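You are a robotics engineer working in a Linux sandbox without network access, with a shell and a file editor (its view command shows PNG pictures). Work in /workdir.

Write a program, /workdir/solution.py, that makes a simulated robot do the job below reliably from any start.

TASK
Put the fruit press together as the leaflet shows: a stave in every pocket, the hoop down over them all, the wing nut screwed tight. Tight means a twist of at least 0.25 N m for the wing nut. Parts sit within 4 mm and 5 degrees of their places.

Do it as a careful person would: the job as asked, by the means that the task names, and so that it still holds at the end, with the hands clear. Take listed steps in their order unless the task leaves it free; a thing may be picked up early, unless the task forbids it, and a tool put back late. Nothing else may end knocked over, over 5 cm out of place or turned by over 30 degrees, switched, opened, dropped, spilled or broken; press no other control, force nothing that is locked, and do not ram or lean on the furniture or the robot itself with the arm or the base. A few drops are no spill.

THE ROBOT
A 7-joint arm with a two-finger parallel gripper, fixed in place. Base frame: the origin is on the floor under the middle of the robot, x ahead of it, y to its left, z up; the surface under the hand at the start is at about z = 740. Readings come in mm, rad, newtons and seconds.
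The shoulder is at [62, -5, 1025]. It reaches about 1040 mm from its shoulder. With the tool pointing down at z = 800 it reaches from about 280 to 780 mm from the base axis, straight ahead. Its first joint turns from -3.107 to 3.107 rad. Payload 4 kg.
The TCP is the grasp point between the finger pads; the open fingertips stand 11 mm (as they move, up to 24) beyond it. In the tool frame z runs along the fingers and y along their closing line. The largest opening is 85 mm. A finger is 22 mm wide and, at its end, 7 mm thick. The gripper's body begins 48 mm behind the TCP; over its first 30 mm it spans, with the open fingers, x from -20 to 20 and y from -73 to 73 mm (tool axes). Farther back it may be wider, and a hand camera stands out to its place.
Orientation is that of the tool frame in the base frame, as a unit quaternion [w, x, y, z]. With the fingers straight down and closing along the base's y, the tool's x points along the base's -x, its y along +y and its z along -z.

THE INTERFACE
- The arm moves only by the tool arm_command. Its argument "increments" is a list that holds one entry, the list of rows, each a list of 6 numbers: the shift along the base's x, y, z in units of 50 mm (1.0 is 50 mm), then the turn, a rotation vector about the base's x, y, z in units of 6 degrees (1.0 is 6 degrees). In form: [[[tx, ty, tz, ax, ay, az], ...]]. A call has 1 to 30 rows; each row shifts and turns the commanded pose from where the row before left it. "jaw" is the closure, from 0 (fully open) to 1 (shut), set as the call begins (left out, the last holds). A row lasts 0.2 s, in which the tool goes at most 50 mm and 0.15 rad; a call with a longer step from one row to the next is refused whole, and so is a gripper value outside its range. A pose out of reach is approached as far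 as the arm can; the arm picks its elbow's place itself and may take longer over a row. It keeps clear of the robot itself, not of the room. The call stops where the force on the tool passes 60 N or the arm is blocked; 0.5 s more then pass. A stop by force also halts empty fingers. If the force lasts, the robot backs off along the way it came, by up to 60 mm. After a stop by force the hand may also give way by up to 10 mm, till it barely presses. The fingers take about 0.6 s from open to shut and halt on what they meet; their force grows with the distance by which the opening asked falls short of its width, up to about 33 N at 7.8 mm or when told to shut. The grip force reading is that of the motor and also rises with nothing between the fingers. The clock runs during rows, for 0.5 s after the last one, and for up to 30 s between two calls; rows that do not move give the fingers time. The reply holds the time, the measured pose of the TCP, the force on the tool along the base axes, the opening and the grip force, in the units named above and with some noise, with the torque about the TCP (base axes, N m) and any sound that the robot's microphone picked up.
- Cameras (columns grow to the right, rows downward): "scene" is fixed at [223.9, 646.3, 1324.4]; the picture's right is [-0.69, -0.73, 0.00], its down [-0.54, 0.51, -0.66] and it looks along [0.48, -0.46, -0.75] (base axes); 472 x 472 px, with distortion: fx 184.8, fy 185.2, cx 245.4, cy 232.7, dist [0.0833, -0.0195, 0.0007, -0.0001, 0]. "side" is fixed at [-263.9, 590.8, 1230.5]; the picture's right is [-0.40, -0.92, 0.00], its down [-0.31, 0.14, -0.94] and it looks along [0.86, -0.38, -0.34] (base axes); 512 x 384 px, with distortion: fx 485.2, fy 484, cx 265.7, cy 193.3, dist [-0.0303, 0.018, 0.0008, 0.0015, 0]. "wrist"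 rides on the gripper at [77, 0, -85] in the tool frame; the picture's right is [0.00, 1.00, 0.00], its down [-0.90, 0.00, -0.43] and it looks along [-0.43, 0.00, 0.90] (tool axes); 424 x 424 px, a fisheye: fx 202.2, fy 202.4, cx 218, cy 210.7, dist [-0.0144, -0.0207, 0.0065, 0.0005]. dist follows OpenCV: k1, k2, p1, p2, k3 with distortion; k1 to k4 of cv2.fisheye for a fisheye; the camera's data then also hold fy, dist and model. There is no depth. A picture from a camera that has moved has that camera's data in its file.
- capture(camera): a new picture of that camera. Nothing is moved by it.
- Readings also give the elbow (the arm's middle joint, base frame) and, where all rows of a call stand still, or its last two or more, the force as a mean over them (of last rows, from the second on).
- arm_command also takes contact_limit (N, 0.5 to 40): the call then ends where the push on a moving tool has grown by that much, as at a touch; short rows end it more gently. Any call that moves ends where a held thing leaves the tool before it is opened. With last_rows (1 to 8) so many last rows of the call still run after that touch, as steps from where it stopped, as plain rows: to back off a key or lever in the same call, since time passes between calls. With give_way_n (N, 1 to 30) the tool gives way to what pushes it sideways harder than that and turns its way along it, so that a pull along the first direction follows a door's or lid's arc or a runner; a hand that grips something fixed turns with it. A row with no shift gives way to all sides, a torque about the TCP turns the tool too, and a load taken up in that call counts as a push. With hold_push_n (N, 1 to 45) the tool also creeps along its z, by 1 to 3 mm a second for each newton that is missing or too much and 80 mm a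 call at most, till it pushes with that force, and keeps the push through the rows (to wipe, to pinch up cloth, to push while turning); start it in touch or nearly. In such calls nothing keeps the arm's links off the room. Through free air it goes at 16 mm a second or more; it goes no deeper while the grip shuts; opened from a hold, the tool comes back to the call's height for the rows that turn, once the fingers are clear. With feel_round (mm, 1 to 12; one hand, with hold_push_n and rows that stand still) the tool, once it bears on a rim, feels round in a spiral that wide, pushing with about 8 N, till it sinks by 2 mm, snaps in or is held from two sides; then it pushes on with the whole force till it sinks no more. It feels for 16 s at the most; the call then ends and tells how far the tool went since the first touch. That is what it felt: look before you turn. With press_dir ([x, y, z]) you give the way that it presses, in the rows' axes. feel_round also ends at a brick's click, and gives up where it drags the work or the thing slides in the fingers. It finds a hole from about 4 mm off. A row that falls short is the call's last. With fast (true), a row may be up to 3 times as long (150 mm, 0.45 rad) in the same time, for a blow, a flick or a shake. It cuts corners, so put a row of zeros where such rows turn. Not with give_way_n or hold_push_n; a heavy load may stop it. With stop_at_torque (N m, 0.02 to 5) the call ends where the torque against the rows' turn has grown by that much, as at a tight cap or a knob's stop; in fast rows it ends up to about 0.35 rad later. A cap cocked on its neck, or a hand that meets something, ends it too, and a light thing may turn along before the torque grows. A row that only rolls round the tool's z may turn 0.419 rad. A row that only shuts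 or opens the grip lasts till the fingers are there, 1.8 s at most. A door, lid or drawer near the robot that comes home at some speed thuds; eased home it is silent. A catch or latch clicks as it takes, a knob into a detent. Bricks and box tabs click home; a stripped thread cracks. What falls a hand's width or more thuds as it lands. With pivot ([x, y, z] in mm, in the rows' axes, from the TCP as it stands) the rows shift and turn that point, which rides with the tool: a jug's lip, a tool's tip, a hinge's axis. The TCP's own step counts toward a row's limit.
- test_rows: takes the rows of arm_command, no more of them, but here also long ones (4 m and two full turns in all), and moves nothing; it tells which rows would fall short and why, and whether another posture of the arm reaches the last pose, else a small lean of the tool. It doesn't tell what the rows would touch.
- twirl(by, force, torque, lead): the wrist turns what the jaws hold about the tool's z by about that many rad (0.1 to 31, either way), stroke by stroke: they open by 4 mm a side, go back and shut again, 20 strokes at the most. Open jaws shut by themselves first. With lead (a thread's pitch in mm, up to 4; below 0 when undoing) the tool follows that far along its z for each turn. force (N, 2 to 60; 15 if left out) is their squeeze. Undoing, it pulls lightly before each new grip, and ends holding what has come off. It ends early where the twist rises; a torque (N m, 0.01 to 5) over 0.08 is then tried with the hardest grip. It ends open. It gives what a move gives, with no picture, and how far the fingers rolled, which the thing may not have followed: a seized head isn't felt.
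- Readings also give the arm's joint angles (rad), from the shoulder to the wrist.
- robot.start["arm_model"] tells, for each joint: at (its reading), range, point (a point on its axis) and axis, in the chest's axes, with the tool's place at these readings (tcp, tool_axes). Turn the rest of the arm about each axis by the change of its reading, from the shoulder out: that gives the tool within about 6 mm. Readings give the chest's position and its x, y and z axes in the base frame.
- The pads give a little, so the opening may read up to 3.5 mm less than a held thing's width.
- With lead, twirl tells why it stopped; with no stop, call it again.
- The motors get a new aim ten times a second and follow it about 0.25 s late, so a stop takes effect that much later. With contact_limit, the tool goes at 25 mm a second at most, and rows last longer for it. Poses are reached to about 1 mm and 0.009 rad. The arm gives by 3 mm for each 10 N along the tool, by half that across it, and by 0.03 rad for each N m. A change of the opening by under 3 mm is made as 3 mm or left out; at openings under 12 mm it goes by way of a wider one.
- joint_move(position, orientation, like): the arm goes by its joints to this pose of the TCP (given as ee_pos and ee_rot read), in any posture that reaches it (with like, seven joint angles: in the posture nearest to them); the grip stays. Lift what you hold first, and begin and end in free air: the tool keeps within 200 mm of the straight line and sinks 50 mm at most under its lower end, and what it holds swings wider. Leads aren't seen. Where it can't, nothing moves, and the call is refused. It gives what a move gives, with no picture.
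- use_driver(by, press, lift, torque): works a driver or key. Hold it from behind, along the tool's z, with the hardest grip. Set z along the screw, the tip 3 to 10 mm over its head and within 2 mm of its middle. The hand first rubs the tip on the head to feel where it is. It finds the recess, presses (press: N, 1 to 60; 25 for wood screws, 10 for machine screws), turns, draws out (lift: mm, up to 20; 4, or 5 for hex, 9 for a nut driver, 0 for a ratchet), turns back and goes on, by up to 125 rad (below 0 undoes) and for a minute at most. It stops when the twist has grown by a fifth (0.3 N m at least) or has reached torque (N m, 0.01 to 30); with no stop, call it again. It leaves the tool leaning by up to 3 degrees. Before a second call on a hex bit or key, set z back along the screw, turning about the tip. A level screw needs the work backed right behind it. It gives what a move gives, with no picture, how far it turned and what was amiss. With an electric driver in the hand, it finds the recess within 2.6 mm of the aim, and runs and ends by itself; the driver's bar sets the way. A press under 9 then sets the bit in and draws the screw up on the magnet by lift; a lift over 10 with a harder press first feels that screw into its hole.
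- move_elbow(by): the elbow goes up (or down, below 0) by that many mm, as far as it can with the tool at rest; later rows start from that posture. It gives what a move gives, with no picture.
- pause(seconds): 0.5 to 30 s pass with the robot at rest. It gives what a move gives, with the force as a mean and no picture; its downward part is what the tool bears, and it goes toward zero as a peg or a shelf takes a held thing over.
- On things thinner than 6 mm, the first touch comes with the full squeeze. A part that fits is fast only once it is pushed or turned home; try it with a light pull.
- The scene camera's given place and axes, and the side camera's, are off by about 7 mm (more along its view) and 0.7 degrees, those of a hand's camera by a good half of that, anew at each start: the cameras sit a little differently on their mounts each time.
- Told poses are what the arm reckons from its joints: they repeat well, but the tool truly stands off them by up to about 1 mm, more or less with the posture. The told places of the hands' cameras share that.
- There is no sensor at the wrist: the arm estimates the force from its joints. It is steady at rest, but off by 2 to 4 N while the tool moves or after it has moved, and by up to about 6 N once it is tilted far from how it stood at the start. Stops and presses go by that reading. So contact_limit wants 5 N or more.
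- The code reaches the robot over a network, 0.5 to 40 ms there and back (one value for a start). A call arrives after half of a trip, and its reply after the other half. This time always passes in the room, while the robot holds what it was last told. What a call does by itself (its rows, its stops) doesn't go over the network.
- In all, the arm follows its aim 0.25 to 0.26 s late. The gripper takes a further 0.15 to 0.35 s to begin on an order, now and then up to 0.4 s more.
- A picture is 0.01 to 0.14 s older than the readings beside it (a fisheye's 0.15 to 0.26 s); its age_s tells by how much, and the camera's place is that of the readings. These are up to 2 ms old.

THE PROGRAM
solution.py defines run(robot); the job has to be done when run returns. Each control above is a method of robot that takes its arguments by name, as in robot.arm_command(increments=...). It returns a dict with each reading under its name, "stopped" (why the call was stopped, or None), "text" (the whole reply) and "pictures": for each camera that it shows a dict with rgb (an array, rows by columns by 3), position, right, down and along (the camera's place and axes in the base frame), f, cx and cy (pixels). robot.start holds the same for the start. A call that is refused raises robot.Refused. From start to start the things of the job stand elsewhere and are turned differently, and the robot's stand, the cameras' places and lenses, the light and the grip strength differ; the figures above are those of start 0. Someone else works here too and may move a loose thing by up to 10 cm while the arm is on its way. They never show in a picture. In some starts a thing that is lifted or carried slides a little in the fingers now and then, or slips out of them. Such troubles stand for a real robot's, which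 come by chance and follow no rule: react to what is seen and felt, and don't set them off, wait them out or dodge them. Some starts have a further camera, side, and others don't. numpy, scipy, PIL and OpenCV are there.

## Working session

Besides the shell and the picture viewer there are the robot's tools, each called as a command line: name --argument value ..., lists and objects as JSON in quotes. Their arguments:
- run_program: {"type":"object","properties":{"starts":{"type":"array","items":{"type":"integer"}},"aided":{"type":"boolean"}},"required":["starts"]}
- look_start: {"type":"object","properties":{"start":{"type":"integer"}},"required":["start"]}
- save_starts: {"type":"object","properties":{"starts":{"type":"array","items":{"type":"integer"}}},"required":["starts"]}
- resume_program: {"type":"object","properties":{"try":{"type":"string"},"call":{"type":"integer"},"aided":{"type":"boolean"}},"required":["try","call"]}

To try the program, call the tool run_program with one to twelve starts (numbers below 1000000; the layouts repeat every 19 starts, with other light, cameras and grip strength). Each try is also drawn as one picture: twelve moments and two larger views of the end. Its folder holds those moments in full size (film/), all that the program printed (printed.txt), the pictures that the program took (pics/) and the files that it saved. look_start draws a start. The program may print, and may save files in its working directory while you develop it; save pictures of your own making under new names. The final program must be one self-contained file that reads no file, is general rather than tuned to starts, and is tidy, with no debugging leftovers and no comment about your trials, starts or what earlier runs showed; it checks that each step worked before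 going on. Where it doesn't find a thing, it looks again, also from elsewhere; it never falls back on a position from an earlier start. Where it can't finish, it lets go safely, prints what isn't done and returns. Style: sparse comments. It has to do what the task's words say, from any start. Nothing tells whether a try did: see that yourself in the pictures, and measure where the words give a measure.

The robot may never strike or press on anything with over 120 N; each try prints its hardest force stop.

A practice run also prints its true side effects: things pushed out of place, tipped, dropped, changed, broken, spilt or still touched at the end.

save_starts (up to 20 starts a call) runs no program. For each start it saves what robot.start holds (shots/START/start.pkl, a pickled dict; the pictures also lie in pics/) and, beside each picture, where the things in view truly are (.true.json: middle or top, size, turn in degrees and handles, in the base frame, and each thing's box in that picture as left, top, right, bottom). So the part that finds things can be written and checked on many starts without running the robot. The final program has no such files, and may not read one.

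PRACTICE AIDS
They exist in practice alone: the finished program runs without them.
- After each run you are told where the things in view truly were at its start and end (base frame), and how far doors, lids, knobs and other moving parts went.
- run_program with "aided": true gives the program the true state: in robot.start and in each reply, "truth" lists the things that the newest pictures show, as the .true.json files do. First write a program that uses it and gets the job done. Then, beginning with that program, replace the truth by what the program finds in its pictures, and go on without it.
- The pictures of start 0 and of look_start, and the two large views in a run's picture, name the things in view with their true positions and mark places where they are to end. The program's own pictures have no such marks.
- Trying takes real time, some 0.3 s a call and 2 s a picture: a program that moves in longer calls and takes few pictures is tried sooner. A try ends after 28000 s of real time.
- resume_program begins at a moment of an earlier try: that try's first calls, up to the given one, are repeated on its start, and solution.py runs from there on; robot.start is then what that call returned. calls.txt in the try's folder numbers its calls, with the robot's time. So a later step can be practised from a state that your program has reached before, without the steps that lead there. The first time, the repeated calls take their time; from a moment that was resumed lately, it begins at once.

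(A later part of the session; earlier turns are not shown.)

```bash
cd /workdir; cat src/e_base.py src/g_cell.py
```

```text
class Pockets(Body):
    """The base as the camera measures it: by the rims of its pockets. Its x points along the spout."""
    rising = True

    def edges(self, eye):
        deep, wide = POCKET_HALF
        rim = [(POCKET_R + side * deep, along, 0, side) for side in (-1, 1) for along in np.linspace(-10, 10, 7)]
        rim += [(POCKET_R + along, side * wide, -side, 0) for side in (-1, 1) for along in (-1.7, 0, 1.7)]
        points, tangents = (np.c_[half, np.zeros(len(rim))] for half in np.hsplit(np.array(rim), 2))
        turns = [rot_z((k + .5) * pi / 5).T for k in range(10)]
        points, tangents = (np.concatenate([column @ R for R in turns]) for column in (points, tangents))
        shown = ~self.hides(self.pose(points), eye)
        return points[shown], tangents[shown]


class Pads(Body):
    """The open finger pads as the hand camera shows them, in the tool frame."""
    rising = True

    def edges(self, eye):
        x, inner, seam, outer, tip, root = 9.7, -41.8, -45, -48.8, 9.7, -25.1
        lines = [((-x, inner, root), (-x, inner, tip), 8), ((-x, inner, tip), (x, inner, tip), 6),
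                 ((x, inner, tip), (x, outer, tip), 4), ((x, seam, tip), (x, seam, root), 8),
                 ((x, seam, root), (x, outer, root), 3)]
        points = np.concatenate([np.linspace(a, b, 2 * n + 5)[3:-3:2] for a, b, n in lines])
        tangents = np.concatenate([[unit(np.subtract(b, a))] * n for a, b, n in lines])
        return np.r_[points, points * [1, -1, 1]], np.r_[tangents, tangents * [-1, 1, -1]]


def redness(rgb):
    r, g, b = np.moveaxis(rgb + 8, -1, 0)
    return (r > 1.45 * g) & (b > .8 * g)


def spot_base(views):
    """Rough place of the red tray."""
    points = ground_grid((550, 0), 800, 4, PLATFORM - 8)
    r = norm(ground_grid((0, 0), 140, 4, 0), axis=-1)
    disc, around = r < 92, (r > 112) & (r < 140)
    kernel = disc / disc.sum() - .5 * around / around.sum()
    score = 0
    for view in views:
        rgb, seen = view.sample(points)
        score = score + cv2.filter2D((redness(rgb) & seen).astype(np.float32), -1, kernel)
    return points[peak(score)]


def spot_pockets(view, near):
    """Pose of the ring of pockets in one picture (x between two of them), and the match."""
    points = ground_grid(near, 115, 1, PLATFORM)
    red = np.log(view.sample(points)[0][..., 0] + 10)
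    detail = np.clip(red - cv2.GaussianBlur(red, (0, 0), 6), -.6, .3)
    local = ground_grid((0, 0), 72, 1, 0)
    r, angle = norm(local, axis=-1), np.arctan2(local[..., 1], local[..., 0])
    best = (-1, None)
    for yaw in np.arange(0, pi / 5, pi / 90):
        off = wrap(angle - yaw - pi / 10, pi / 5)
        pocket = (abs(r * cos(off) - POCKET_R) < POCKET_HALF[0]) & (abs(r * sin(off)) < POCKET_HALF[1])
        pattern = cv2.GaussianBlur(pocket.astype(np.float32), (0, 0), 1.5)
        score = cv2.matchTemplate(detail, cv2.GaussianBlur(pattern, (0, 0), 6) - pattern, cv2.TM_CCOEFF_NORMED)
        if score.max() > best[0]:
            best = (score.max(), upright(points[72:, 72:][peak(score)], yaw))
    return best[1], best[0]


def match_pads(views, mount):
    """The pads, in a blend of the pictures in which all but the hand is bright."""
    blend = View({**views[0].picture, "rgb": np.sort([view.rgb for view in views], 0)[-1 - len(views) // 5]})
    blend.pose = mount
    pads, shifts = Pads([], upright([0, 0, 0])), lattice(mount.R.T, (12, 12, 21), 1.5)
    pads = pads.at(upright(shifts[scan(pads, [blend], shifts).argmax()]))
    return Match(blend, fit(pads, [blend], (3, 3, 3, 1, 1, 1), (2.5, 1.5))[0], 1.5)


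def calibrate(views, mount, near):
    """Finds the base, and where the hand camera truly sits, from pictures taken from several sides."""
    spotted = sorted(((*spot_pockets(view, near), view) for view in views), key=lambda entry: -entry[1])
    spotted = [(pose, view) for pose, score, view in spotted if score > .4]
    if len(spotted) < 2:
        raise Trouble("the pockets do not show")
    first, pads, matches = spotted[0][0], match_pads(views, mount), []
    for pose, view in spotted:
        guess = Pockets(SHAPES["base"], upright(pose.p, first.yaw + wrap(pose.yaw - first.yaw, pi / 5)))
        matches.append(Match(view, fit(guess, [view], (9, 9, 9, 0, 0, 9), (2.5, 2, 1.5))[0], 1.5))

    # Unknowns: the base's place and turn, the mount, the edges' blur, and the arm's error in each picture.
    leeway = np.r_[50, 50, .3, 50, 8, 8, 8, 1, 1, 1, 1, [.2] * 3 * len(views)]

    def residuals(x, reach):
        base, pads.view.pose = first.nudged([*x[:3], 0, 0, x[3]]), mount.nudged(x[4:10])
        for view, error in zip(views, x[11:].reshape(-1, 3)):
            view.pose = (view.tool * pads.view.pose).shifted(error)
        misses = np.concatenate([match.weights * (match.misses(base) + x[10]) for match in matches])
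        off = pads.weights * (pads.misses(upright([0, 0, 0])) + x[10])
        return np.r_[softened(misses, reach), 2 * softened(off, reach), x / leeway]

    x = least_squares(residuals, 0 * leeway, args=[12]).x
    for reach in (3, 1.5):
        residuals(x, reach)
        base = Pockets(SHAPES["base"], first.nudged([*x[:3], 0, 0, x[3]]))
        matches = [Match(view, base, reach) for view in views]
        x = least_squares(residuals, x, args=[reach]).x
    residuals(x, reach)
    spouts = [first.nudged([*x[:3], 0, 0, x[3] + 100 * k * pi / 5]) for k in range(10)]
    lip = ground_grid((111, 0), 8, 2, -16)
    spout = max(spouts, key=lambda pose: sum(redness(view.sample(pose(lip))[0]).sum() for view in views))
    return base.at(spout), pads.view.pose


def spot_leaflet(views, base):
    """The leaflet leans behind the base; it is found by its outline."""
    shifts = lattice(base.pose.R.T[:2], (70, 200), 3)
    foot = base.pose.p + base.pose.R @ [-200, -50, TABLE - PLATFORM]
    sheets = [Body(SHEET, Pose(foot, rot_z(base.pose.yaw + yaw) @ rot_y(pi / 3))) for yaw in np.arange(-.24, .25, .02)]
    which, where = peak(np.array([scan(sheet, views, shifts) for sheet in sheets]))
    sheet = sheets[which].at(sheets[which].pose.shifted(shifts[where]))
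    return Body(SHAPES["leaflet"], sheet.pose)


class Cell:
    """The arm among the things on the table: what stands where, and how to get past it."""

    def __init__(self, robot):
        self.robot, self.arm = robot, Arm(robot)
        self.mount = self.arm.pose.inverse() * View(robot.start["pictures"]["wrist"]).pose
        self.things, self.last_seen, self.load, self.just_found = {}, {}, None, False

    def look(self):
        picture = self.robot.capture(camera="wrist")["pictures"]["wrist"]
        return View(picture, self.arm.pose, self.arm.width, self.mount)

    def others(self, *skip):
        return [body for name, body in self.things.items() if name not in skip]

    def clearance(self, tools, width, needed, load=None, skip=()):
        """The least room, up to 40 mm, of the hand and its load at some tool poses; it stops below `needed`."""
        local, wanted = hand_skin(round(width))
        if load:
            skin = load.skin()
            local, wanted = np.r_[local, skin], np.r_[wanted, np.zeros(len(skin))]
        least = 40.
        for tool in sorted(tools, key=lambda tool: tool.p[2]):
            points = tool(local)
            low, high = points.min(0) - 45, points.max(0) + 45
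            least = min(least, (points[:, 2] - wanted).min() - TABLE + 8)
            for body in self.others(*skip):
                if least >= needed and (low < body.bounds[1]).all() and (high > body.bounds[0]).all():
                    near = ((points > body.bounds[0] - 45) & (points < body.bounds[1] + 45)).all(1)
                    least = (body.distance(points[near]) - wanted[near]).min(initial=least)
            if least < needed:
                break
        return least

    def choose(self, options, width, skip=(), room=1., wish=9.):
        """(cost, poses) for the best of (penalty, tool poses) by posture and clearance."""
        ranked = []
        for penalty, poses in options:
            cost, joints = self.arm.best_posture(poses)
            spare = min(self.arm.stretch(pose) for pose in poses)
            if joints is not None and spare > 4:
                ranked.append((penalty + cost + .08 * abs(joints - self.arm.joints).max() + 6 / spare, poses))
        best = (np.inf, None)
        for cost, poses in sorted(ranked, key=lambda entry: entry[0]):
            if cost >= best[0]:
                break
            clear = self.clearance(between(poses), width, room, skip=skip)
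            cost += .2 * max(0, wish - clear)
            if clear >= room and cost < best[0]:
                best = (cost, poses)
        return best

    def raised(self, pose, height):
        if height < pose.p[2] + 1:
            return pose
        pose = pose.shifted((height - pose.p[2]) * UP)
        return self.arm.within_reach(pose, pose(self.load.pose.p) if self.load else None)

    def move(self, poses, **options):
        """A move through free air; any stop is trouble."""
        if not self.arm.follow(poses, **options):
            raise Trouble(f"the arm stopped: {self.arm.stopped or 'it fell short'}")

    def travel(self, poses):
        """Over everything to the first pose, in a posture from which the others can be reached."""
        arm, goal = self.arm, poses[0]
        for height in range(800, 1280, 40):
            start, entry = self.raised(arm.aim, height), self.raised(goal, height)
            begin, end = arm.like(start), arm.best_posture([entry, *poses])[1]
            if begin is None or end is None:
                continue
            steps = np.linspace(0, 1, 4 + int(14 * abs(end - begin).max()))[:, None]
            path = [arm.forward(q) for q in begin + steps * (end - begin)]
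            if self.clearance(path, arm.width, 18, self.load) < 18:
                continue
            if start is not arm.aim:
                self.move([start], rest=0)
            if not arm.swing(entry, end):
                self.move(path[1:], rest=0)
            return self.move([goal], **{"contact_limit": 14} if goal.p[2] < min(entry.p[2] - 1, 960) else {})
        raise Trouble("no free way")

    def peer(self, spot, distance=420., side=0., slant=0., heading=None):
        """A picture of a spot from above, or at a slant from one side."""
        tilt = turn(slant * level(side + pi / 2))
        for far in distance + np.arange(0, 200, 40):
            options = []
            for angle in ALL_ROUND[::2]:
                R = tilt @ hand_axes(angle)
                pose = self.arm.within_reach(Pose(spot - far * R[:, 2] - R @ self.mount.p, R), spot, 20)
                options.append((0 if heading is None else 3 * abs(wrap(angle - heading)), [pose]))
            poses = self.choose(options, self.arm.width, room=24)[1]
            if poses:
                self.travel(poses)
                return self.look()
        raise Trouble("no place to look from")

    def locate_base(self):
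        """Finds the base from the first pictures, else from over the table; returns the pictures taken of it."""
        views, shoulder = [View(picture) for picture in self.robot.start["pictures"].values()], self.arm.shoulder
        for angle in (0, .7, -.7, None):
            near = spot_base(views)
            back = bearing(shoulder - near)
            with contextlib.suppress(Trouble):
                views = [self.peer(near, 400, back, .35, back), self.peer(near, 400, heading=back + pi / 2)]
                self.things["base"], self.mount = calibrate(views, self.mount, near)
                return views
            if angle is not None:
                views = [self.peer(at_height(shoulder + 570 * level(angle), TABLE), 480)]
        raise Impasse("the base is not to be found")

    def survey(self):
        """Finds the base, the leaflet and the parts, and measures how the hand camera sits."""
        told = self.mount
        views = self.locate_base()
        base = self.things["base"].pose
        back = bearing(self.arm.shoulder - base.p)
        views += [self.peer(base([50, y, TABLE - PLATFORM]), 440, heading=back) for y in (-280, 330)]
        self.things["leaflet"] = spot_leaflet(views, self.things["base"])
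        views += [self.peer(base.p, far, base.yaw + side, slant, back + heading) for far, side, slant, heading in
                  ((240, 0, .1, 0), (290, 1.3, .45, pi / 2), (240, 0, .5, pi), (290, -1.3, .45, -pi / 2))]
        for view in views:
            view.pose = view.tool * told
        self.things["base"], self.mount = calibrate(views, told, base.p)
        for name in ("holder", "press plate", "hoop", "strainer", "wing nut", "spacer", "washer"):
            self.note(name, views, base.p, 580)

    def staves(self):
        return [name for name in self.things if kind(name) == "stave"]

    def note(self, name, views, centre, half, tumbled=False):
        """Enters a part if the pictures show it, the holder with the staves that stand in it."""
        body, share = pick_out(name, views, self.others(), centre, half)
        if tumbled and name != "holder":
            other, better = pick_out_tumbled(name, views, self.others(), centre)
            body = other if better > share + .08 else body
        if name == "stave" and not body:
            pockets = [self.things["base"].pose * pose for key, pose in POCKETS.items() if key not in self.things]
            found = (socketed_stave(pose, views, self.others()) for pose in pockets if norm(pose.p - centre) < 200)
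            body = next(filter(None, found), None)
        if body and name == "stave":
            name = f"stave astray {len(self.staves())}"
        if body:
            self.things[name] = body
            say('  noted', name, body.middle, round(float(np.degrees(body.pose.tilt))), self.truly(name, body))
        if body and name == "holder":
            self.things.update({slot: Body(SHAPES["stave"], body.pose * pose) for slot, pose in SLOTS.items()})
            for slot in SLOTS:
                stave = socketed_stave(self.things.pop(slot).pose, views, self.others())
                if stave:
                    self.things[slot] = stave
        return body

    def forget(self, name):
        """Gives up what is known of a part; with one stave, of all the loose ones and of their holder."""
        self.things.pop(name, None)
        if kind(name) == "stave" and "holder" in self.things:
            self.last_seen["holder"] = self.things.pop("holder").pose.p
            for stave in set(self.staves()) - set(POCKETS):
                del self.things[stave]

    def look_round(self, spot, distance, sides=(1.2, -1.2)):
        """Pictures of a spot from above and from some sides."""
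        outward = bearing(spot - self.things["base"].pose.p + unit(self.arm.shoulder - spot))
        return [self.peer(spot, distance)] + [self.peer(spot, distance, outward + side, .5) for side in sides]

    def find(self, name, anywhere=True):
        """Looks for a part where it was last, there again from other sides, then all over the table."""
        base, views = self.things["base"].pose, []
        near = at_height(self.last_seen.get(name, base.p), TABLE)
        looks = [(near, (1.2, -1.2)), (near, (0, 2.4, -2.4))]
        if anywhere:
            spots = [base([40, y, TABLE - PLATFORM]) for y in (0, -330, 360)]
            looks += [(spot, (1.2, -1.2)) for spot in sorted(spots, key=lambda spot: norm(spot - near))]
        for spot, sides in looks:
            views = views[-4:] + self.look_round(spot, 340, sides)
            self.just_found = bool(self.note(name, views, spot, 300, tumbled=True))
            if self.just_found:
                return
        if anywhere:
            raise Impasse(f"the {name} is not to be found")


def between(poses, gap=12.):
    """The poses, with others in even steps between them."""
    steps = poses[:1]
    for a, b in zip(poses, poses[1:]):
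        twist = turn_vector(b.R @ a.R.T)
        for share in np.linspace(0, 1, 2 + int((norm(b.p - a.p) + 150 * norm(twist)) / gap))[1:]:
            steps.append(Pose(a.p + share * (b.p - a.p), turn(share * twist) @ a.R))
    return steps


def pinch(point, heading, lean, width, inset=2.):
    """Tool pose whose fingertips, at an opening, reach down to a point with their lowest corner."""
    R = hand_axes(heading, lean)
    corner = R @ [11 * np.clip(lean / .25, -1, 1), 0, fingertip(width)]
    lowest = fingertip(width) * cos(lean) + 11 * abs(sin(lean))
    return Pose(point - at_height(corner, -lowest) - inset * np.clip(lean / .25, -1, 1) * level(heading), R)
```

```bash
cd /workdir; cat src/h_job.py
```

```text
@dataclass
class Grip:
    """A way to hold a part: the opening, the spots that the fingertips reach down to, the leans in degrees.

    These are given in `axes` of the part. The fingers come `slack` wider, and let go `drop` over the seat."""
    width: float
    spots: list
    leans: tuple
    inset: float = 2.
    heading: float = 0.
    slack: float = 12.
    drop: float = 0.
    axes: tuple = (0, 0, 0)

    def tools(self, lean):
        """Tool poses in the part's frame."""
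        frame = Pose(np.zeros(3), turn(radians(self.axes)))
        return [frame * pinch(np.array(spot, float), self.heading, radians(lean), self.width, self.inset)
                for spot in self.spots]


@dataclass
class Seat:
    """Where a part's foot is to end, and how far above that it enters; `name` is what it is called there."""
    name: str
    pose: Pose
    depth: float


ANY_LEAN = (0, -15, -30, 20, -42, 35, 45)
GRIPS = {
    "strainer": [Grip(24, [(0, 0, 4.5)], (39, 44))],
    "press plate": [Grip(47.6, [(0, 0, 17)], (33, 39, 45))],
    "stave": [Grip(10, [(0, 0, 89)], (0, -12, -22, 12, -33, 45, -45), 9, pi / 2),
              Grip(27, [(0, 0, 93)], (-18, -28, 18), 4, slack=6, drop=12),
              Grip(27, [(0, 0, 79.5)], (-45, 45), 12, slack=8, drop=12)],
    "hoop": [Grip(18.2, [(0, 60.6, 2.5), (0, -60.6, 2.5)], (-20, -30, -40, -50, 0, 25, -60), 4)],
    "spacer": [Grip(41.6, [(0, 0, 30)], ANY_LEAN, 5)],
    "washer": [Grip(31.4, [(0, 0, 1.5)], ANY_LEAN)],
    "wing nut": [Grip(30, [(0, 0, 4)], ANY_LEAN, 5), Grip(12, [(-31, 0, 13), (31, 0, 13)], ANY_LEAN, 6)],
}
# Grips that only serve to bring a part out of a tight spot or an awkward attitude.
ON_FACE, ON_EDGE, ON_HEAD = (0, 90, 0), 120 / np.sqrt(3) * np.array([-1, 1, 1]), (0, 180, 0)
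SPARE_GRIPS = {
    "strainer": [Grip(24, [(x, 0, 4.5) for x in (0, -4, 4)], ANY_LEAN, slack=8)],
    "press plate": [Grip(47.6, [(x, 0, 18) for x in (0, -5, 5)], ANY_LEAN, 4, slack=8)],
    "stave": [Grip(27, [(x, 0, -3.5) for x in (-52, -30, -10)], (0, -25, 25), slack=8, axes=ON_FACE),
              Grip(10, [(x, 0, -2) for x in (-52, -30, -10)], (0, -25, 25), slack=8, axes=ON_EDGE)],
    "spacer": [Grip(41.6, [(x, 0, 40) for x in (0, -5, 5)], ANY_LEAN, 5, slack=8),
               Grip(41.6, [(x, 0, -7) for x in (-28, -40)], (0, -20, 20), slack=8, axes=ON_FACE)],
    "washer": [Grip(31.4, [(x, 0, 2.5) for x in (0, -5, 5)], ANY_LEAN, slack=8)],
    "wing nut": [Grip(30, [(0, 0, -21)], (45, -45, -58), 5, axes=ON_HEAD),
                 Grip(30, [(2, 0, -5)], (0,), slack=8, drop=14, axes=ON_EDGE)],
}
# The attitudes in which a part may be left on the table: it stays so, or drops onto its foot.
ATTITUDES = {
    "stave": [(0, 90, 0), (0, -90, 0), (90, 0, 0), (-90, 0, 0)],
    "spacer": [(0, tilt, 0) for tilt in (0, 28, -28)],
    "wing nut": [(0, tilt, 0) for tilt in (0, 55, -55, 68, -68)] + [(30, 0, 0), (-30, 0, 0)],
}
HOPS = [r * level(a) for r, n in ((0, 1), (2.2, 6), (4.4, 10)) for a in np.arange(n) * 2 * pi / n]
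THREAD, PITCH = 10., 1.5


def likenesses(name, pose):
    """The poses in which a part looks and serves the same."""
    poses, lengths = [pose], {"stave": 105, "spacer": 56, "washer": 10}
    if pose.tilt > .6 and kind(name) in lengths:
        poses.append(pose * Pose(lengths[kind(name)] * UP, rot_y(pi)))
    yaws = (0, pi) if kind(name) in ("stave", "wing nut") else ALL_ROUND
    return [spun(pose, yaw) for pose in poses for yaw in yaws]


class Hand(Cell):
    """Takes parts and sets them down. `subject` names the part in work, `hover` is the way back out."""
    grip = subject = hover = None

    def plan_setting(self, name, seat, grip, tool):
        """The best way down to a seat: (cost, tool poses). A stave may lean as far as its pocket lets it."""
        foot, socket = seat.pose.p, kind(name) == "stave" and seat.depth > 0
        axis = unit(np.cross(foot - self.arm.shoulder, UP))
        middle = foot if seat.depth else Body(SHAPES[kind(name)], seat.pose).middle
        options = [(20 * tilt, [end.shifted((seat.depth + 14 + grip.drop * (not socket)) * UP),
                                end.shifted(grip.drop * UP)])
                   for yaw in ((0, pi) if socket else ALL_ROUND) for tilt in ((0, .045) if socket else (0,))
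                   for end in [seat.pose.turned(yaw * UP, middle).turned(tilt * axis, foot) * tool]]
        room, wish = (-4, 0) if seat.depth else (1, 9)
        return self.choose(options, grip.width + 6, [name], room, wish)

    def way_out(self, name):
        """The shifts that free a part: a stave along itself, else upward, but first out from under the tray."""
        body, base = self.things[name], self.things["base"]
        axis = body.pose.R[:, 2] * np.sign(body.pose.R[2, 2])
        if kind(name) == "stave" and axis[2] > .95:
            return [2 * axis, 2 * axis, 50 * axis]
        skin, outward = body.skin(5), bearing(body.middle - base.pose.p)
        for room, far, side in itertools.product((12, 3), range(0, 70, 5), (0, .5, -.5, 1, -1, 1.4, -1.4)):
            shift = far * level(outward + side)
            free = skin[:, 2].min() > TABLE + 4 or min(base.distance(skin + shift + z * UP).min()
                                                       for z in range(2, 60, 8)) >= room
            if free and all(other.distance(skin + share * shift).min() > min(3, other.distance(skin).min() - .5)
                            for other in self.others(name, "base") for share in (.5, 1)):
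                break
        else:
            shift = 10 * level(outward)
        return [2 * UP, 2 * UP + shift, 50 * UP + shift]

    def plan_taking(self, name, grips, seat):
        """(grip, tool in the part's frame, tool poses from the hover to the lift) for the best grip, or None."""
        pose, way, best = self.things[name].pose, [0 * UP, *self.way_out(name)], (np.inf, None)
        standing = abs(pose.R[2, 2]) > .99
        choices = [(grip, lean) for grip in grips for lean in grip.leans]
        for rank, (grip, lean) in enumerate(choices):
            for tool in grip.tools(lean) if .3 * rank < best[0] else []:
                options = []
                for end in (same * tool for same in likenesses(name, pose)):
                    askew, penalty = abs(end.R[2, 1]), .3 * rank + 3 * abs(end.R[2, 1])
                    if standing and askew < .15 and end.R[2, 2] < -.4:
                        options.append((penalty, [end.shifted(by) for by in (50 * UP, *way)]))
                    if askew < .6 and (-.95 if standing else -2) < end.R[2, 2] < -.4:
                        options.append((penalty + .5, [end.shifted(by) for by in (-55 * end.R[:, 2], *way)]))
                cost, poses = self.choose(options, grip.width + grip.slack, skip=[name])
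                if cost < best[0]:
                    cost += self.plan_setting(name, seat, grip, tool)[0]
                if cost < best[0]:
                    best = (cost, (grip, tool, poses))
        return best[1]

    def take(self, name, grip, tool, poses):
        arm, body = self.arm, self.things[name]
        self.subject, self.grip = name, grip
        trusted, self.just_found = self.just_found, False
        arm.jaws(grip.width + grip.slack)
        self.travel(poses)
        seen, share = snap(name, body, [self.look()], self.others(name), 3 if name in SLOTS else 4.5)
        say(name, 'seen', seen.pose.p - body.pose.p, round(share, 2), 'grip', grip.width, np.degrees(np.arccos(-tool.R[2, 2])).round(), self.truly(name, seen))
        if share < SURE - .05 and not trusted:
            raise Trouble(f"the {kind(name)} is not where it was")
        seen = seen if share > .4 else body
        self.hover, end, *out = [seen.pose * body.pose.inverse() * pose for pose in poses]
        self.move([self.hover], rest=0)
        if not arm.go(end, step=5, rest=2, contact_limit=9):
            raise Trouble("the fingers met something")
        off = arm.pose.inverse() * end
        arm.jaws(0)
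        if abs(arm.width - grip.width) > 3:
            arm.jaws(grip.width + grip.slack)
            raise Trouble(f"the {kind(name)} is not in the fingers")
        # The pads centre the part between them; the hand's other errors stay in the grip.
        off = Pose(off.p * [1, 0, 1], turn(turn_vector(off.R) * [0, 1, 0]))
        self.load, self.hover = self.things.pop(name).at(off * tool.inverse()), out[-1]
        self.move(out[:2], step=8, rest=0)
        self.move(out[2:], rest=0)
        self.hover = None
        self.spy('lifted')

    def check_load(self):
        """Measures whether the load has slid in the fingers; its distance from the camera shows least well."""
        tool, view, known = self.arm.pose, self.look(), self.others("base")
        held = self.load.at(tool * self.load.pose)
        sight, shifts = unit(held.middle - view.pose.p), lattice(tool.R.T[[0, 2]], (10, 10), 1)
        score = scan(held, [view], shifts, known) - .002 * norm(shifts, axis=1) - .008 * abs(shifts @ sight)
        guess = held.at(held.pose.shifted(shifts[score.argmax()]))
        fits = [fit(guess, [view], (2, .5, 2, 0, tilt, 0), (2.5, 1.5), known, tool) for tilt in (0, 3)]
        seen, share = fits[int(fits[1][1] > fits[0][1] + .1)]
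        off = seen.pose.p - held.pose.p
        doubt = np.clip(off @ sight, -1, 3.5) * sight
        say(self.subject, 'in hand', tool.R.T @ (off - doubt), round(float(np.degrees(seen.pose.tilt)), 1), round(share, 2), self.truly(self.subject, held), self.arm.width)
        if share > SURE and (norm(off - doubt) > 1.8 or seen.pose.tilt > .05):
            self.load = seen.at(tool.inverse() * seen.pose.shifted(-doubt))

    def foot(self):
        return self.arm.pose(self.load.pose.p)

    def lower(self, seat, height, step, limit):
        """Down until the foot is at a height over the seat, or meets something; returns the height reached."""
        way = seat.pose.p[2] + height - self.foot()[2]
        if way < -1:
            self.arm.go(self.arm.aim.shifted(way * UP), step=step, rest=0, contact_limit=limit)
        if self.arm.width < self.grip.width - 3 or "left the tool" in (self.arm.stopped or ""):
            raise Trouble(f"the {kind(seat.name)} slipped out")
        return self.foot()[2] - seat.pose.p[2]

    def enter(self, seat):
        """Carries the load over a seat and feels for the way in."""
        arm, stave = self.arm, kind(seat.name) == "stave"
        poses = self.plan_setting(seat.name, seat, self.grip, self.load.pose.inverse())[1]
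        if poses is None:
            raise Trouble(f"no way to set the {kind(seat.name)} down")
        self.travel(poses)
        self.hover, over = poses[0], poses[0] * self.load.pose
        if not seat.depth:
            return
        if not stave:
            self.check_load()
        self.move([over * self.load.pose.inverse()])
        aim = arm.aim.shifted(at_height(over.p - self.foot(), 0))
        edgewise = unit(at_height(aim.R[:, 0] + aim.R[:, 2] * aim.R[2, 0], 0))
        slides = [far * edgewise for far in (2.8, -2.8, 5.6, -5.6, 8.4, -8.4)] if stave else []
        height = aim.p[2]
        for hop in HOPS[:1] + slides + HOPS[1:]:
            self.hover = aim.shifted(hop)
            self.move([Pose(at_height(point, height), aim.R) for point in (arm.aim.p, self.hover.p)], rest=1)
            if self.lower(seat, seat.depth - 7, 1.2, 6) < seat.depth - 5:
                return
            say(seat.name, 'hop', hop, 'at', self.foot() - seat.pose.p, arm.force)
            height = max(arm.aim.p[2] + 4, aim.p[2] - 11)
        raise Trouble(f"the {kind(seat.name)} does not go in")

    def settle(self, seat):
        """Down to the seat; a part that has slid in the fingers gets there early."""
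        drop = self.grip.drop
        for _ in range(3):
            self.lower(seat, 9 + drop, 5, 10)
            left = self.lower(seat, drop or -8, 1.5, 7) - drop
            say(seat.name, 'seated', self.foot() - seat.pose.p, self.arm.force)
            if left < 8:
                return
        if left > 20:
            raise Trouble(f"the {kind(seat.name)} does not go home")

    def centre_hoop(self, seat):
        """The staves sway, so the hoop is brought to the middle by sight."""
        seen, share = snap("hoop", self.load.at(seat.pose), [self.look()], self.others("base"), 6)
        off = seat.pose.p - seen.pose.p
        say('hoop centre', off, round(share, 2), self.truly('hoop', seen))
        if share > SURE and norm(off) > 1.5:
            self.move([self.arm.aim.shifted(1.5 * UP), self.arm.aim.shifted(1.5 * UP + off)], step=1, rest=0)
            self.lower(seat, -8, 1.5, 7)
            self.hover = self.hover.shifted(off)

    def let_go(self):
        self.load = None
        self.arm.jaws(self.arm.width + min(8, self.grip.slack))
        self.withdraw()

    def withdraw(self):
        """Out of the work by the way that led in."""
        aim, hover, self.hover = self.arm.aim, self.hover, None
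        if hover:
            back = Pose(hover.p, aim.R) if hover.p[2] > aim.p[2] else aim
            self.move([back, self.raised(back, back.p[2] + 30)], step=20)

    def put(self, seat):
        self.enter(seat)
        self.settle(seat)
        if seat.name == "hoop" and seat.depth:
            self.centre_hoop(seat)
        self.subject = seat.name
        self.things[seat.name] = self.load.at(upright(seat.pose.p, (self.arm.pose * self.load.pose).yaw))
        self.let_go()

    def spare_seats(self, name):
        """Places for a part to wait in, the best first: empty slots for a stave, then free spots of the table."""
        base, part = self.things["base"].pose, kind(name)
        spots = np.array([base([r * cos(a), r * sin(a), TABLE - PLATFORM]) for r in (190, 240, 290, 340)
                          for a in radians(np.arange(-110, 111, 10)) if r * cos(a) < 185])
        room = np.min([body.distance(spots + 25 * UP) for body in self.others(name)], 0)
        room -= np.ptp(Body(SHAPES[part], base).bounds, axis=0).max() / 2
        worth = np.minimum(room, 90) - .2 * abs(norm(spots - self.arm.shoulder, axis=1) - 570)
        spots = [spots[k] for k in np.argsort(-worth)[:3] if room[k] > 15]
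        slots = [Seat(slot, self.things["holder"].pose * pose, 22) for slot, pose in SLOTS.items()
                 if part == "stave" and slot not in self.things]
        slots.sort(key=lambda seat: -min(body.distance(seat.pose.p + 70 * UP) for body in self.others(name)))
        return slots[:3] + [Seat(part, resting(part, turn(radians(attitude)), spot).pose, 0)
                            for attitude in ATTITUDES.get(part, [(0, 0, 0)]) for spot in spots]

    def shift_aside(self, name):
        """Moves a part that cannot be mounted from where it is; False if there is no way."""
        for seat in self.spare_seats(name):
            plan = self.plan_taking(name, GRIPS[kind(name)] + SPARE_GRIPS.get(kind(name), []), seat)
            if plan:
                say(name, 'aside to', seat.name, seat.pose.p, round(float(np.degrees(seat.pose.tilt))))
                self.take(name, *plan)
                self.put(seat)
                return True
        return False

    def free_hand(self):
        """After a setback: out of the work, and whatever is still held is set down."""
        if self.load:
            self.arm.jaws(0)
            if abs(self.arm.width - self.grip.width) > 3:
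                self.load = None
                self.arm.jaws(self.grip.width + self.grip.slack)
        self.withdraw()
        if self.load:
            for seat in self.spare_seats(self.subject):
                if self.plan_setting(seat.name, seat, self.grip, self.load.pose.inverse())[1]:
                    return self.put(seat)
            self.abandon()

    def abandon(self):
        """Lowers the load where it is until it rests, and lets go."""
        self.hover = self.arm.aim
        self.arm.go(Pose(at_height(self.hover.p, TABLE), self.hover.R), step=5, contact_limit=8)
        self.let_go()


class Job(Hand):
    """The leaflet's steps, each tried until the camera shows it done."""

    def __init__(self, robot):
        super().__init__(robot)
        self.seats, self.to_do = {}, ["strainer", "press plate", "staves", "hoop", "spacer", "washer", "wing nut"]

    def plan(self):
        base = self.things["base"].pose
        pockets = [Seat(name, base * pose, 22) for name, pose in POCKETS.items()]
        pockets.sort(key=lambda seat: -norm(seat.pose.p - self.arm.shoulder))
        heights = {"strainer": 0, "press plate": 16, "spacer": 50, "washer": 106, "wing nut": 116 + THREAD}
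        on_rod = [Seat(name, base.shifted(z * UP), ROD_TOP - PLATFORM - z) for name, z in heights.items()]
        steps = [*on_rod[:2], *pockets, Seat("hoop", base.shifted(69 * UP), 14), *on_rod[2:]]
        self.seats = {seat.name: seat for seat in steps}
        self.to_do = [*self.seats, "tightening"]

    def persist(self, label, step, *arguments):
        """Repeats a step until it reports success; a part that it leaves in doubt has to be found afresh."""
        for _ in range(12):
            try:
                self.free_hand()
                if self.subject:
                    self.forget(self.subject)
                    self.last_seen[kind(self.subject)], self.subject = self.arm.pose.p, None
                if step(*arguments):
                    self.subject = None
                    return
            except Trouble as trouble:
                print(f"{label}: {trouble}")
                say('TROUBLE', label, trouble); self.spy('trouble')
        raise Impasse(f"too many setbacks at the {label}")

    def offset(self, seat, views):
        """How far a part is from its seat by the pictures; endless if it does not show there."""
        body, known = Body(SHAPES[kind(seat.name)], seat.pose), self.others(seat.name)
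        if seat.name == "wing nut":
            body = body.at(max((spun(seat.pose, yaw) for yaw in HALF_ROUND),
                               key=lambda pose: scan(body.at(pose), views, np.zeros((1, 3)), known)[0]))
        stave = kind(seat.name) == "stave"
        seen, share = fit(body, views, (.3, .3, 1, 1, 1, 0) if stave else (1, 1, 1, .5, .5, 0), blockers=known)
        say('   sits', seat.name, len(views), seen.pose.p - seat.pose.p, np.degrees(seen.pose.tilt).round(1), round(share, 2), self.truly(seat.name, seen))
        slant = 25 * max(0, seen.pose.tilt - .04 * stave)
        return norm(seen.pose.p - seat.pose.p) + slant if share > SURE else np.inf

    def sits(self, seat, glance=True):
        """Whether a part is in its seat: by a glance, else by a closer look."""
        if glance and self.offset(seat, [self.look()]) < 2.5:
            return True
        spot = seat.pose.p + 50 * UP * (kind(seat.name) == "stave")
        return self.offset(seat, self.look_round(spot, 230)) < 3.3

    def loose_staves(self):
        """Strays first, then the far ones."""
        return sorted(set(self.staves()) - set(POCKETS),
                      key=lambda name: (name in SLOTS, -norm(self.things[name].pose.p - self.arm.shoulder)))

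    def sources(self, part):
        """The names of the loose parts of a kind; what is not known is looked for."""
        if part != "stave":
            if part not in self.things:
                self.find(part)
            return [part]
        if not self.loose_staves():
            self.forget("stave")
        if "holder" not in self.things:
            self.find("holder")
            if len(self.staves()) < 10:
                self.find("stave", anywhere=not self.loose_staves())
        return self.loose_staves()

    def has_dropped_in(self, seat):
        """Whether a part that was lost near its seat has ended in it."""
        part = kind(seat.name)
        lost = part in self.last_seen and ("holder" if part == "stave" else part) not in self.things
        if lost and norm((self.last_seen[part] - seat.pose.p)[:2]) < 120 and self.sits(seat, glance=False):
            self.things[seat.name] = Body(SHAPES[part], seat.pose)
            del self.last_seen[part]
            return True
        return False

    def install(self, seat):
        if self.has_dropped_in(seat):
            return True
        for name in self.sources(kind(seat.name)):
            plan = self.plan_taking(name, GRIPS[kind(name)], seat)
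            if plan:
                self.take(name, *plan)
                self.put(seat)
                if not self.sits(seat):
                    raise Trouble(f"the {kind(name)} is not in its place")
                return True
            if self.shift_aside(name):
                return False
        raise Impasse(f"no way to take the {kind(seat.name)}")

    def keep_in_reach(self, name):
        """Moves a part aside if the staves and the hoop would put it out of reach."""
        self.sources(name)
        now, earlier = self.things, itertools.takewhile(lambda seat: seat.name != name, self.seats.values())
        self.things = {key: body for key, body in now.items() if key not in SLOTS}
        self.things.update({seat.name: Body(SHAPES[kind(seat.name)], seat.pose) for seat in earlier})
        plan = self.plan_taking(name, GRIPS[name], self.seats[name])
        self.things = now
        return bool(plan) or not self.shift_aside(name)

    def sight_nut(self):
        """Enters the nut on the rod as the pictures show it; returns its height over the washer."""
        home = self.seats["wing nut"].pose.shifted(-THREAD * UP)
        views, known = self.look_round(home.p, 230), self.others("wing nut")
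        nut, poses = self.things["wing nut"], [spun(home, yaw) for yaw in HALF_ROUND]
        heights = np.arange(13.)[:, None] * UP
        which, where = peak(np.array([scan(nut.at(pose), views, heights, known) for pose in poses]))
        nut, share = fit(nut.at(poses[which].shifted(heights[where])), views, (.5, .5, 1, 0, 0, 6), (2.5, 1.5), known)
        say('nut sighted', nut.pose.p - home.p, round(share, 2), self.truly('wing nut', nut))
        if share < SURE - .07:
            raise Trouble("the wing nut does not show on the rod")
        self.things["wing nut"] = nut
        return nut.pose.p[2] - home.p[2]

    def twist(self, angle, step):
        """Turns the nut with a light push; True if it began to bind."""
        arm, rod = self.arm, self.things["base"].pose.p
        poses = [arm.aim.turned(-part * UP, rod) for part in spread(0, angle, step)[1:]]
        return not arm.follow(poses, spin=.14, rest=0, hold_push_n=4, stop_at_torque=.5)

    def nip(self, idle):
        """Turns on in small steps, the fingers against the wings; True once the twist is ample."""
        for _ in range(45):
            self.arm.command([np.r_[0, 0, 0, 0, 0, -.009]] + [np.zeros(6)] * 3)
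            say('   nip', np.degrees(self.arm.pose.yaw).round(1), self.arm.twist, idle, self.arm.width)
            if self.arm.twist - idle > .75:
                return True
        return False

    def screw(self, left):
        """Half turns until the nut is tight; between them the hand goes back over the wings."""
        arm, home = self.arm, self.seats["wing nut"].pose.p - THREAD * UP
        end = bearing(home - arm.shoulder) + pi / 2

        def tool(heading, height):
            return pinch(home + (height + 5) * UP, heading, 0, 30)

        def alike(heading):
            return end + .3 + (heading - end - .3) % pi

        heading = alike(self.things["wing nut"].pose.yaw - .4)
        arm.jaws(44)
        self.travel([tool(heading, left + 30), *(tool(angle, 0) for angle in np.linspace(heading, end - .4, 5))])
        for _ in range(24):
            self.hover = arm.aim
            if not arm.go(tool(heading, left), step=8, rest=1, contact_limit=9):
                raise Trouble("the fingers met the wings")
            idle = arm.twist
            arm.jaws(0)
            if abs(arm.width - 30) > 2.5:
                raise Trouble("the wing nut is not in the fingers")
            if self.twist(heading - end, .13 if left > 2.5 else .04) and self.nip(idle):
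                return
            now = heading - (heading + .1 - bearing(-arm.aim.R[:, 0])) % (2 * pi) + .1
            heading, left = alike(now), max(left - PITCH * (heading - now) / (2 * pi), 0)
            say('   stroke', round(left, 1), arm.pose.p, arm.reply["joint angles"][6], idle, arm.twist, arm.width)
            arm.jaws(44)
            self.move([tool(angle, left + 30) for angle in np.linspace(now, heading, 4)], spin=.14)
            arm.aim = Pose(at_height(arm.aim.p, arm.pose.p[2]), arm.aim.R)
        raise Trouble("the wing nut does not bind")

    def tighten(self):
        """Screws the nut down; the twist that it bore is what the hand loses as it opens."""
        arm = self.arm
        try:
            self.screw(self.sight_nut())
            twist = arm.twist
        finally:
            arm.jaws(44)
        twist -= arm.twist
        say('twist', twist, arm.twist)
        self.withdraw()
        return twist > .5 and self.sight_nut() < 2.5

    def assemble(self):
        self.survey()
        self.plan()
        for name, seat in self.seats.items():
            self.persist(name, self.install, seat)
            self.to_do.remove(name)
            for later in ("hoop", "spacer", "washer", "wing nut") if name == "press plate" else ():
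                self.persist(later, self.keep_in_reach, later)
        self.persist("wing nut", self.tighten)
        self.to_do.clear()

    def retire(self):
        """Sets down what is held and takes the hand up, clear of everything."""
        for step in (self.free_hand, self.abandon):
            with contextlib.suppress(Trouble):
                if self.load or self.hover:
                    step()
        self.arm.go(self.raised(self.arm.aim, ROD_TOP + 150))


def run(robot):
    job = Job(robot)
    try:
        job.assemble()
        print("The press is put together and the wing nut is tight.")
        say('DONE')
    except (Impasse, Trouble, robot.Refused) as reason:
        print(f"Stopped: {reason}. Not done: {', '.join(job.to_do)}.")
        say('FAILED', reason)
    job.retire()
```

```bash
cd /workdir; cat dev/t7.py dev/spy.py dev/fault.py dev/record.py dev/util.py dev/scenes.py build.sh par.sh p.sh n.sh
```

```text
from util import *
import sol,time,sys,os
def cases(run):
    L=log(run); S={i:(p,t,w) for i,p,t,w in shots(run)}
    for name,centre,idx,th,m in pickle.load(open(f'/workdir/runs/{run}/cases.pkl','rb')):
        V=[View(*S[i],Pose(*m)) for i in idx]
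        things={k:(Pockets if k=='base' else Body)(SHAPES[kind(k)],Pose(*v)) for k,v in th.items()}
        T=[]
        for i in idx[::-1]:
            tr=L[i][2].get('truth',[]); tr=tr['things'] if isinstance(tr,dict) else tr
            T+=[t for t in tr if NAMES.get(t['name'])==name and all(norm(np.subtract(t['centre'],u['centre']))>4 for u in T)]
        T=[t for t in T if all(norm(b.middle-t['centre'])>4 for k,b in things.items() if kind(k)==name)]
        yield name,centre,idx,V,things,T
if __name__=='__main__':
    for a in sys.argv[1:]:
        run,*only=a.split(':')
        for name,centre,idx,V,things,T in cases(run):
            if name=='holder' or (only and str(idx[-1]) not in only): continue
            T=[t for t in T if norm((t['centre']-centre)[:2])<230]
            if not only and T and all(t['centre'][2]<754 for t in T): continue
            t0=time.time(); body,share=pick_out_tumbled(name,V,list(things.values()),centre)
            print(run[-2:],idx[-1],len(V),name,'->',body and (body.middle.round().tolist(),round(np.degrees(body.pose.tilt))),round(share,2),'| true',[(t['centre'],t['tilt']) for t in T],round(time.time()-t0),flush=True)


NAMES={'strainer disc':'strainer','press plate':'press plate','oak stave':'stave','top hoop':'hoop','spacer block':'spacer','thrust washer':'washer','wing nut':'wing nut','stave holder':'holder'}
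_HALF={'stave':52.5,'strainer':8,'press plate':17,'hoop':8.5,'spacer':28,'washer':5,'wing nut':13,'holder':15}
def _truth(c):
    for n,kw,r in reversed(c.robot.log):
        if n=='capture':
            tr=r.get('truth',[]); return tr['things'] if isinstance(tr,dict) else tr
    return []
def _truly(c,name,body):
    T=[t for t in _truth(c) if NAMES.get(t['name'])==kind(name)]
    if not T: return ''
    mid=body.pose([0,0,_HALF[kind(name)]]); t=min(T,key=lambda t:norm(t['centre']-mid))
    return f"TRUE(tool) {c.arm.pose.R.T@(np.array(t['centre'])-mid)} tilt {t['tilt']}"
def _spy(c,tag):
    if 'truth' not in c.robot.start: return
    if tag=='trouble':
        c.robot.pause(seconds=1.); c.look()
        say('   truth',[(t['name'],t['centre'],t['tilt'],t['yaw']) for t in _truth(c) if t['tilt']>3 or norm(np.array(t['centre'])[:2]-c.arm.pose.p[:2])<35],'tcp',c.arm.pose.p)
    else:
        c.look(); say('  ',tag,_truly(c,kind(c.subject),c.load.at(c.arm.pose*c.load.pose)))
Cell.truly=_truly; Cell.spy=_spy
_note=Cell.note; _CASES=[]
def _noting(c,name,views,centre,half,tumbled=False):
    if tumbled and hasattr(c.robot,'log'):
        idx={id(r['pictures']['wrist']):i for i,(n,kw,r) in enumerate(c.robot.log) if 'wrist' in r.get('pictures',{})}
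        _CASES.append((name,centre,[idx[id(v.picture)] for v in views],{k:(v.pose.p,v.pose.R) for k,v in c.things.items()},(c.mount.p,c.mount.R)))
        import pickle; pickle.dump(_CASES,open('cases.pkl','wb'))
    return _note(c,name,views,centre,half,tumbled)
Cell.note=_noting


# ---- development only: let go of parts on the way, to exercise the recovery
_ODDS={'stave':.35,'strainer':.0,'press plate':.15,'hoop':.5,'spacer':1.,'washer':.7,'wing nut':1.}
_enter=Hand.enter
def _faulty_enter(c,seat):
    if not hasattr(c,'rng'): c.rng=np.random.default_rng(int(abs(c.robot.start['pictures']['scene']['position'][0])*1000)); c.tried=set()
    rng,arm,part=c.rng,c.arm,kind(seat.name)
    if seat.name in c.tried or seat.name not in c.seats or not seat.depth: return _enter(c,seat)
    c.tried.add(seat.name)
    if rng.uniform()>_ODDS[part]: return _enter(c,seat)
    far=rng.uniform(0,120) if rng.uniform()<.85 else rng.uniform(120,300)
    def swing(pose,joints):
        del arm.swing
        a=arm.aim; d=norm(pose.p-a.p); P=between([a,pose],3); n=int(min(1,far/d)*(len(P)-1)); step=rng.uniform(10,30)
        def at(k): return Pose(P[min(k,len(P)-1)].p,a.R)
        arm.go(arm.within_reach(at(n)),rest=0)
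        arm.go(arm.within_reach(at(n+int(step*len(P)/d*3))),step=step,rest=1,jaw=1-(arm.width+(30 if part=='hoop' else 5))/85)
        say('DROPPED',part,c.foot(),round(far),round(step))
        raise Trouble('injected slip')
    arm.swing=swing
    return _enter(c,seat)
Hand.enter=_faulty_enter


# ---- development only
import pickle as _pickle, time as _time, sys as _sys
np.set_printoptions(suppress=True,precision=2,linewidth=200)
_LOG=open('notes.txt','w',buffering=1); _N=[0]
def say(*a): print(f'[{_N[0]}]',*a,file=_LOG)
class _Rec:
    def __init__(s, robot):
        s._r = robot; s.start = robot.start; s.Refused = robot.Refused; s.log = [('start', {}, robot.start)]
    def __getattr__(s, name):
        f = getattr(s._r, name)
        def call(**kw):
            _N[0] += 1
            try: r = f(**kw)
            except s.Refused as e:
                say('REFUSED',name,e); s.log.append((name,kw,{'refused':str(e)})); raise
            s.log.append((name, kw, r))
            if r.get('stopped'): say('stopped:',r['stopped'])
            snd=[l for l in r['text'].split('\n') if l.lower().startswith(('sound','heard','micro'))]
            if snd: say(snd)
            return r
        return call
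_run = run
def run(robot):
    rec = _Rec(robot); t = _time.time(); c = _time.process_time()
    try:
        _run(rec)
    except Exception:
        import traceback; say(traceback.format_exc()); print('EXCEPTION',traceback.format_exc()[-300:])
    finally:
        _pickle.dump(rec.log, open('log.pkl', 'wb')); print('calls %d real %.0f s cpu %.0f s' % (_N[0],_time.time() - t, _time.process_time() - c))
from sol import *
import pickle,json,glob
np.set_printoptions(suppress=True,precision=2,linewidth=170)
def pose_of(r):
    w,x,y,z=r['ee_rot']; return Pose(np.array(r['ee_pos'],float),Rotation.from_quat([x,y,z,w]).as_matrix())
def log(run): return pickle.load(open(glob.glob(f'/workdir/runs/{run}/log.pkl')[0],'rb'))
def shots(run,cam='wrist'):
    "list of (call index, picture, tool pose, width)"
    out=[];last=None
    for i,(n,kw,r) in enumerate(log(run)):
        if 'ee_pos' in r: last=r
        if cam in r.get('pictures',{}): out.append((i,r['pictures'][cam],pose_of(last),last['gripper_width']))
    return out
def truth(start):
    th={}
    for c in ['scene','wrist','side']:
        for t in json.load(open(f'/workdir/shots/{start%19}/pics/000_{c}.true.json'))['things']: th[(t['name'],tuple(t['centre']))]=t
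    return list(th.values())
def save(name,rgb,k=1):
    rgb=np.clip(rgb,0,255).astype(np.uint8)
    if k!=1: rgb=cv2.resize(rgb,None,fx=k,fy=k,interpolation=cv2.INTER_CUBIC if k>1 else cv2.INTER_AREA)
    cv2.imwrite(f'/workdir/v/{name}.png',np.ascontiguousarray(rgb[...,::-1]) if rgb.ndim==3 else rgb)
def tile(ims,n):
    h=max(i.shape[0] for i in ims); w=max(i.shape[1] for i in ims)
    ims=[np.pad(i,((0,h-i.shape[0]),(0,w-i.shape[1]),(0,0))) for i in ims]; ims+=[ims[0]*0]*(-len(ims)%n)
    return np.vstack([np.hstack(ims[i:i+n]) for i in range(0,len(ims),n)])
def views(run,mount=None):
    S=shots(run); m=S[0][2].inverse()*View(S[0][1]).pose
    out=[]
    for i,p,t,w in S:
        v=View(p,t,w,mount or m); v.call=i; out.append(v)
    return out,m
def overlay(v,bodies,k=3,centre=None,half=None,blockers=(),hidden=False):
    im=cv2.resize(np.clip(v.rgb,0,255).astype(np.uint8),None,fx=k,fy=k,interpolation=cv2.INTER_CUBIC)
    cols=[(0,255,0),(0,128,255),(255,0,255),(255,255,0),(0,255,255)]
    for j,b in enumerate(bodies):
        P=b.pose(b.edges(v.pose.p)[0])
        if not hidden: P=P[v.shows(P,blockers)]
        for u in (v.project(P)+.5)*k-.5: cv2.circle(im,tuple(np.round(u*16).astype(int)),16,cols[j%5],-1,cv2.LINE_AA,4)
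    if centre is not None:
        c=np.round((v.project(np.array(centre,float))+.5)*k).astype(int); h=half*k; c=np.clip(c,0,im.shape[0]); im=np.pad(im,((h,h),(h,h),(0,0)))[c[1]:c[1]+2*h,c[0]:c[0]+2*h]
    return im
NAMES={'strainer disc':'strainer','press plate':'press plate','oak stave':'stave','top hoop':'hoop','spacer block':'spacer','thrust washer':'washer','wing nut':'wing nut','stave holder':'holder'}
def true_body(t):
    n=NAMES[t['name']]; return n,Body(SHAPES[n],upright([*t['centre'][:2],t['foot_top_z'][0]],radians(t['yaw']+(90 if n in('stave','holder') else 0))))
def state(run,tag):
    n,th,p,R,table=pickle.load(open(f'/workdir/runs/{run}/state_{tag}.pkl','rb'))
    return {k:globals()[t](SHAPES['stave' if k.startswith('stave') else k],Pose(p_,R_)) for k,(t,p_,R_) in th.items()},Pose(p,R),table
def wviews(run,mount):
    out={}
    for i,p,t,w in shots(run): out[i]=View(p,t,w,mount)
    return out
def survey(run):
    th,m,_=state(run,'survey'); V=views(run,m)[0][1:9]
    T=[true_body(t) for t in truth(int(run.split('start')[1])) if t['name'] in NAMES]
    return th,V,T
def true_things_(s):
    T=[true_body(t) for t in truth(s) if t['name'] in NAMES]; st=[b for n,b in T if n=='stave']; out={n:b for n,b in T if n!='stave'}
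    out['holder']=Body(SHAPES['holder'],upright(at_height(np.mean([b.pose.p for b in st],0),740),st[0].pose.yaw)); return out
def calls(run,a,b):
    for i,(n,kw,r) in enumerate(log(run)):
        if a<=i<=b and 'ee_pos' in r and n!='capture':
            P=pose_of(r); print(i,n[:5],len(kw.get('increments',[[]])[0]),{k[:7]:round(v,2) for k,v in kw.items() if np.isscalar(v)},P.p,round(np.degrees(bearing(-P.R[:,0]))),round(np.degrees(np.arccos(-P.R[2,2])),1),'j7',round(r['joint angles'][6],2),np.array(r['ft_force']),np.array(r['moment']),r['gripper_width'],(r['stopped'] or '')[:60])
from util import *
import sol,sys,os
class R: pass
def blank(run):
    r=R(); r.start=log(run)[0][2]; return Job(r)
def make(run):
    c=blank(run); V=views(run)[0][1:9]; told=c.mount
    near=spot_base([View(p) for p in c.robot.start['pictures'].values()])
    c.things['base'],c.mount=calibrate(V,told,near); b=c.things['base']
    c.things['leaflet']=spot_leaflet(V[:4],b)
    for name in ("holder", "press plate", "hoop", "strainer", "wing nut", "spacer", "washer"): c.note(name,V,b.pose.p,580)
    pickle.dump(({k:(v.pose.p,v.pose.R) for k,v in c.things.items()},(c.mount.p,c.mount.R),{k:c.robot.start[k] for k in c.robot.start if k!='truth'}),open(f'/workdir/cache/{run}.pkl','wb'))
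def load(run):
    if isinstance(run,int): run=os.path.basename(sorted(glob.glob(f'/workdir/cache/*_start{run}.pkl'))[0])[:-4]
    if not os.path.exists(f'/workdir/cache/{run}.pkl'): make(run)
    th,m,start=pickle.load(open(f'/workdir/cache/{run}.pkl','rb')); r=R(); r.start=start; c=Job(r); c.mount=Pose(*m)
    c.things={k:(Pockets if k=='base' else Body)(SHAPES[kind(k)],Pose(*v)) for k,v in th.items()}; c.plan(); return c
if __name__=='__main__':
    for run in sys.argv[1:]: make(run)
#!/bin/bash
# usage: build.sh [extra dev files]
cd /workdir; cat src/[a-z]_*.py "$@" > solution.py; (cat src/[a-z]_*.py; echo "def say(*a): pass") > dev/sol.py; python3 -m py_compile solution.py
#!/bin/bash
# usage: par.sh script "args a" "args b"
cd /workdir; export PYTHONPATH=$PYTHONPATH:/workdir/dev OMP_NUM_THREADS=1 OPENBLAS_NUM_THREADS=1
python3 dev/$1 $2 > v/o1.txt 2>&1 & python3 dev/$1 $3 > v/o2.txt 2>&1; wait; cat v/o1.txt v/o2.txt | cut -c1-${4:-200}
#!/bin/bash
# run a python snippet from stdin with dev on the path
cd /workdir; PYTHONPATH=$PYTHONPATH:/workdir/dev python3 - "$@"
#!/bin/bash
d=$(ls -d /workdir/runs/${1:-*}* | tail -1); grep -v 'stopped in row [0-9]*: the force on the tool changed' $d/notes.txt | cut -c1-${2:-200}
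```

```bash
cd /workdir; ./build.sh dev/spy.py dev/record.py; time ./par.sh t7.py "018_start38 018_start46" "018_start42 018_start53" 260
```

```text
Still running in the background as job /tmp/bash_jobs.1000/3ff662dfbb56 (pid 6502).
```

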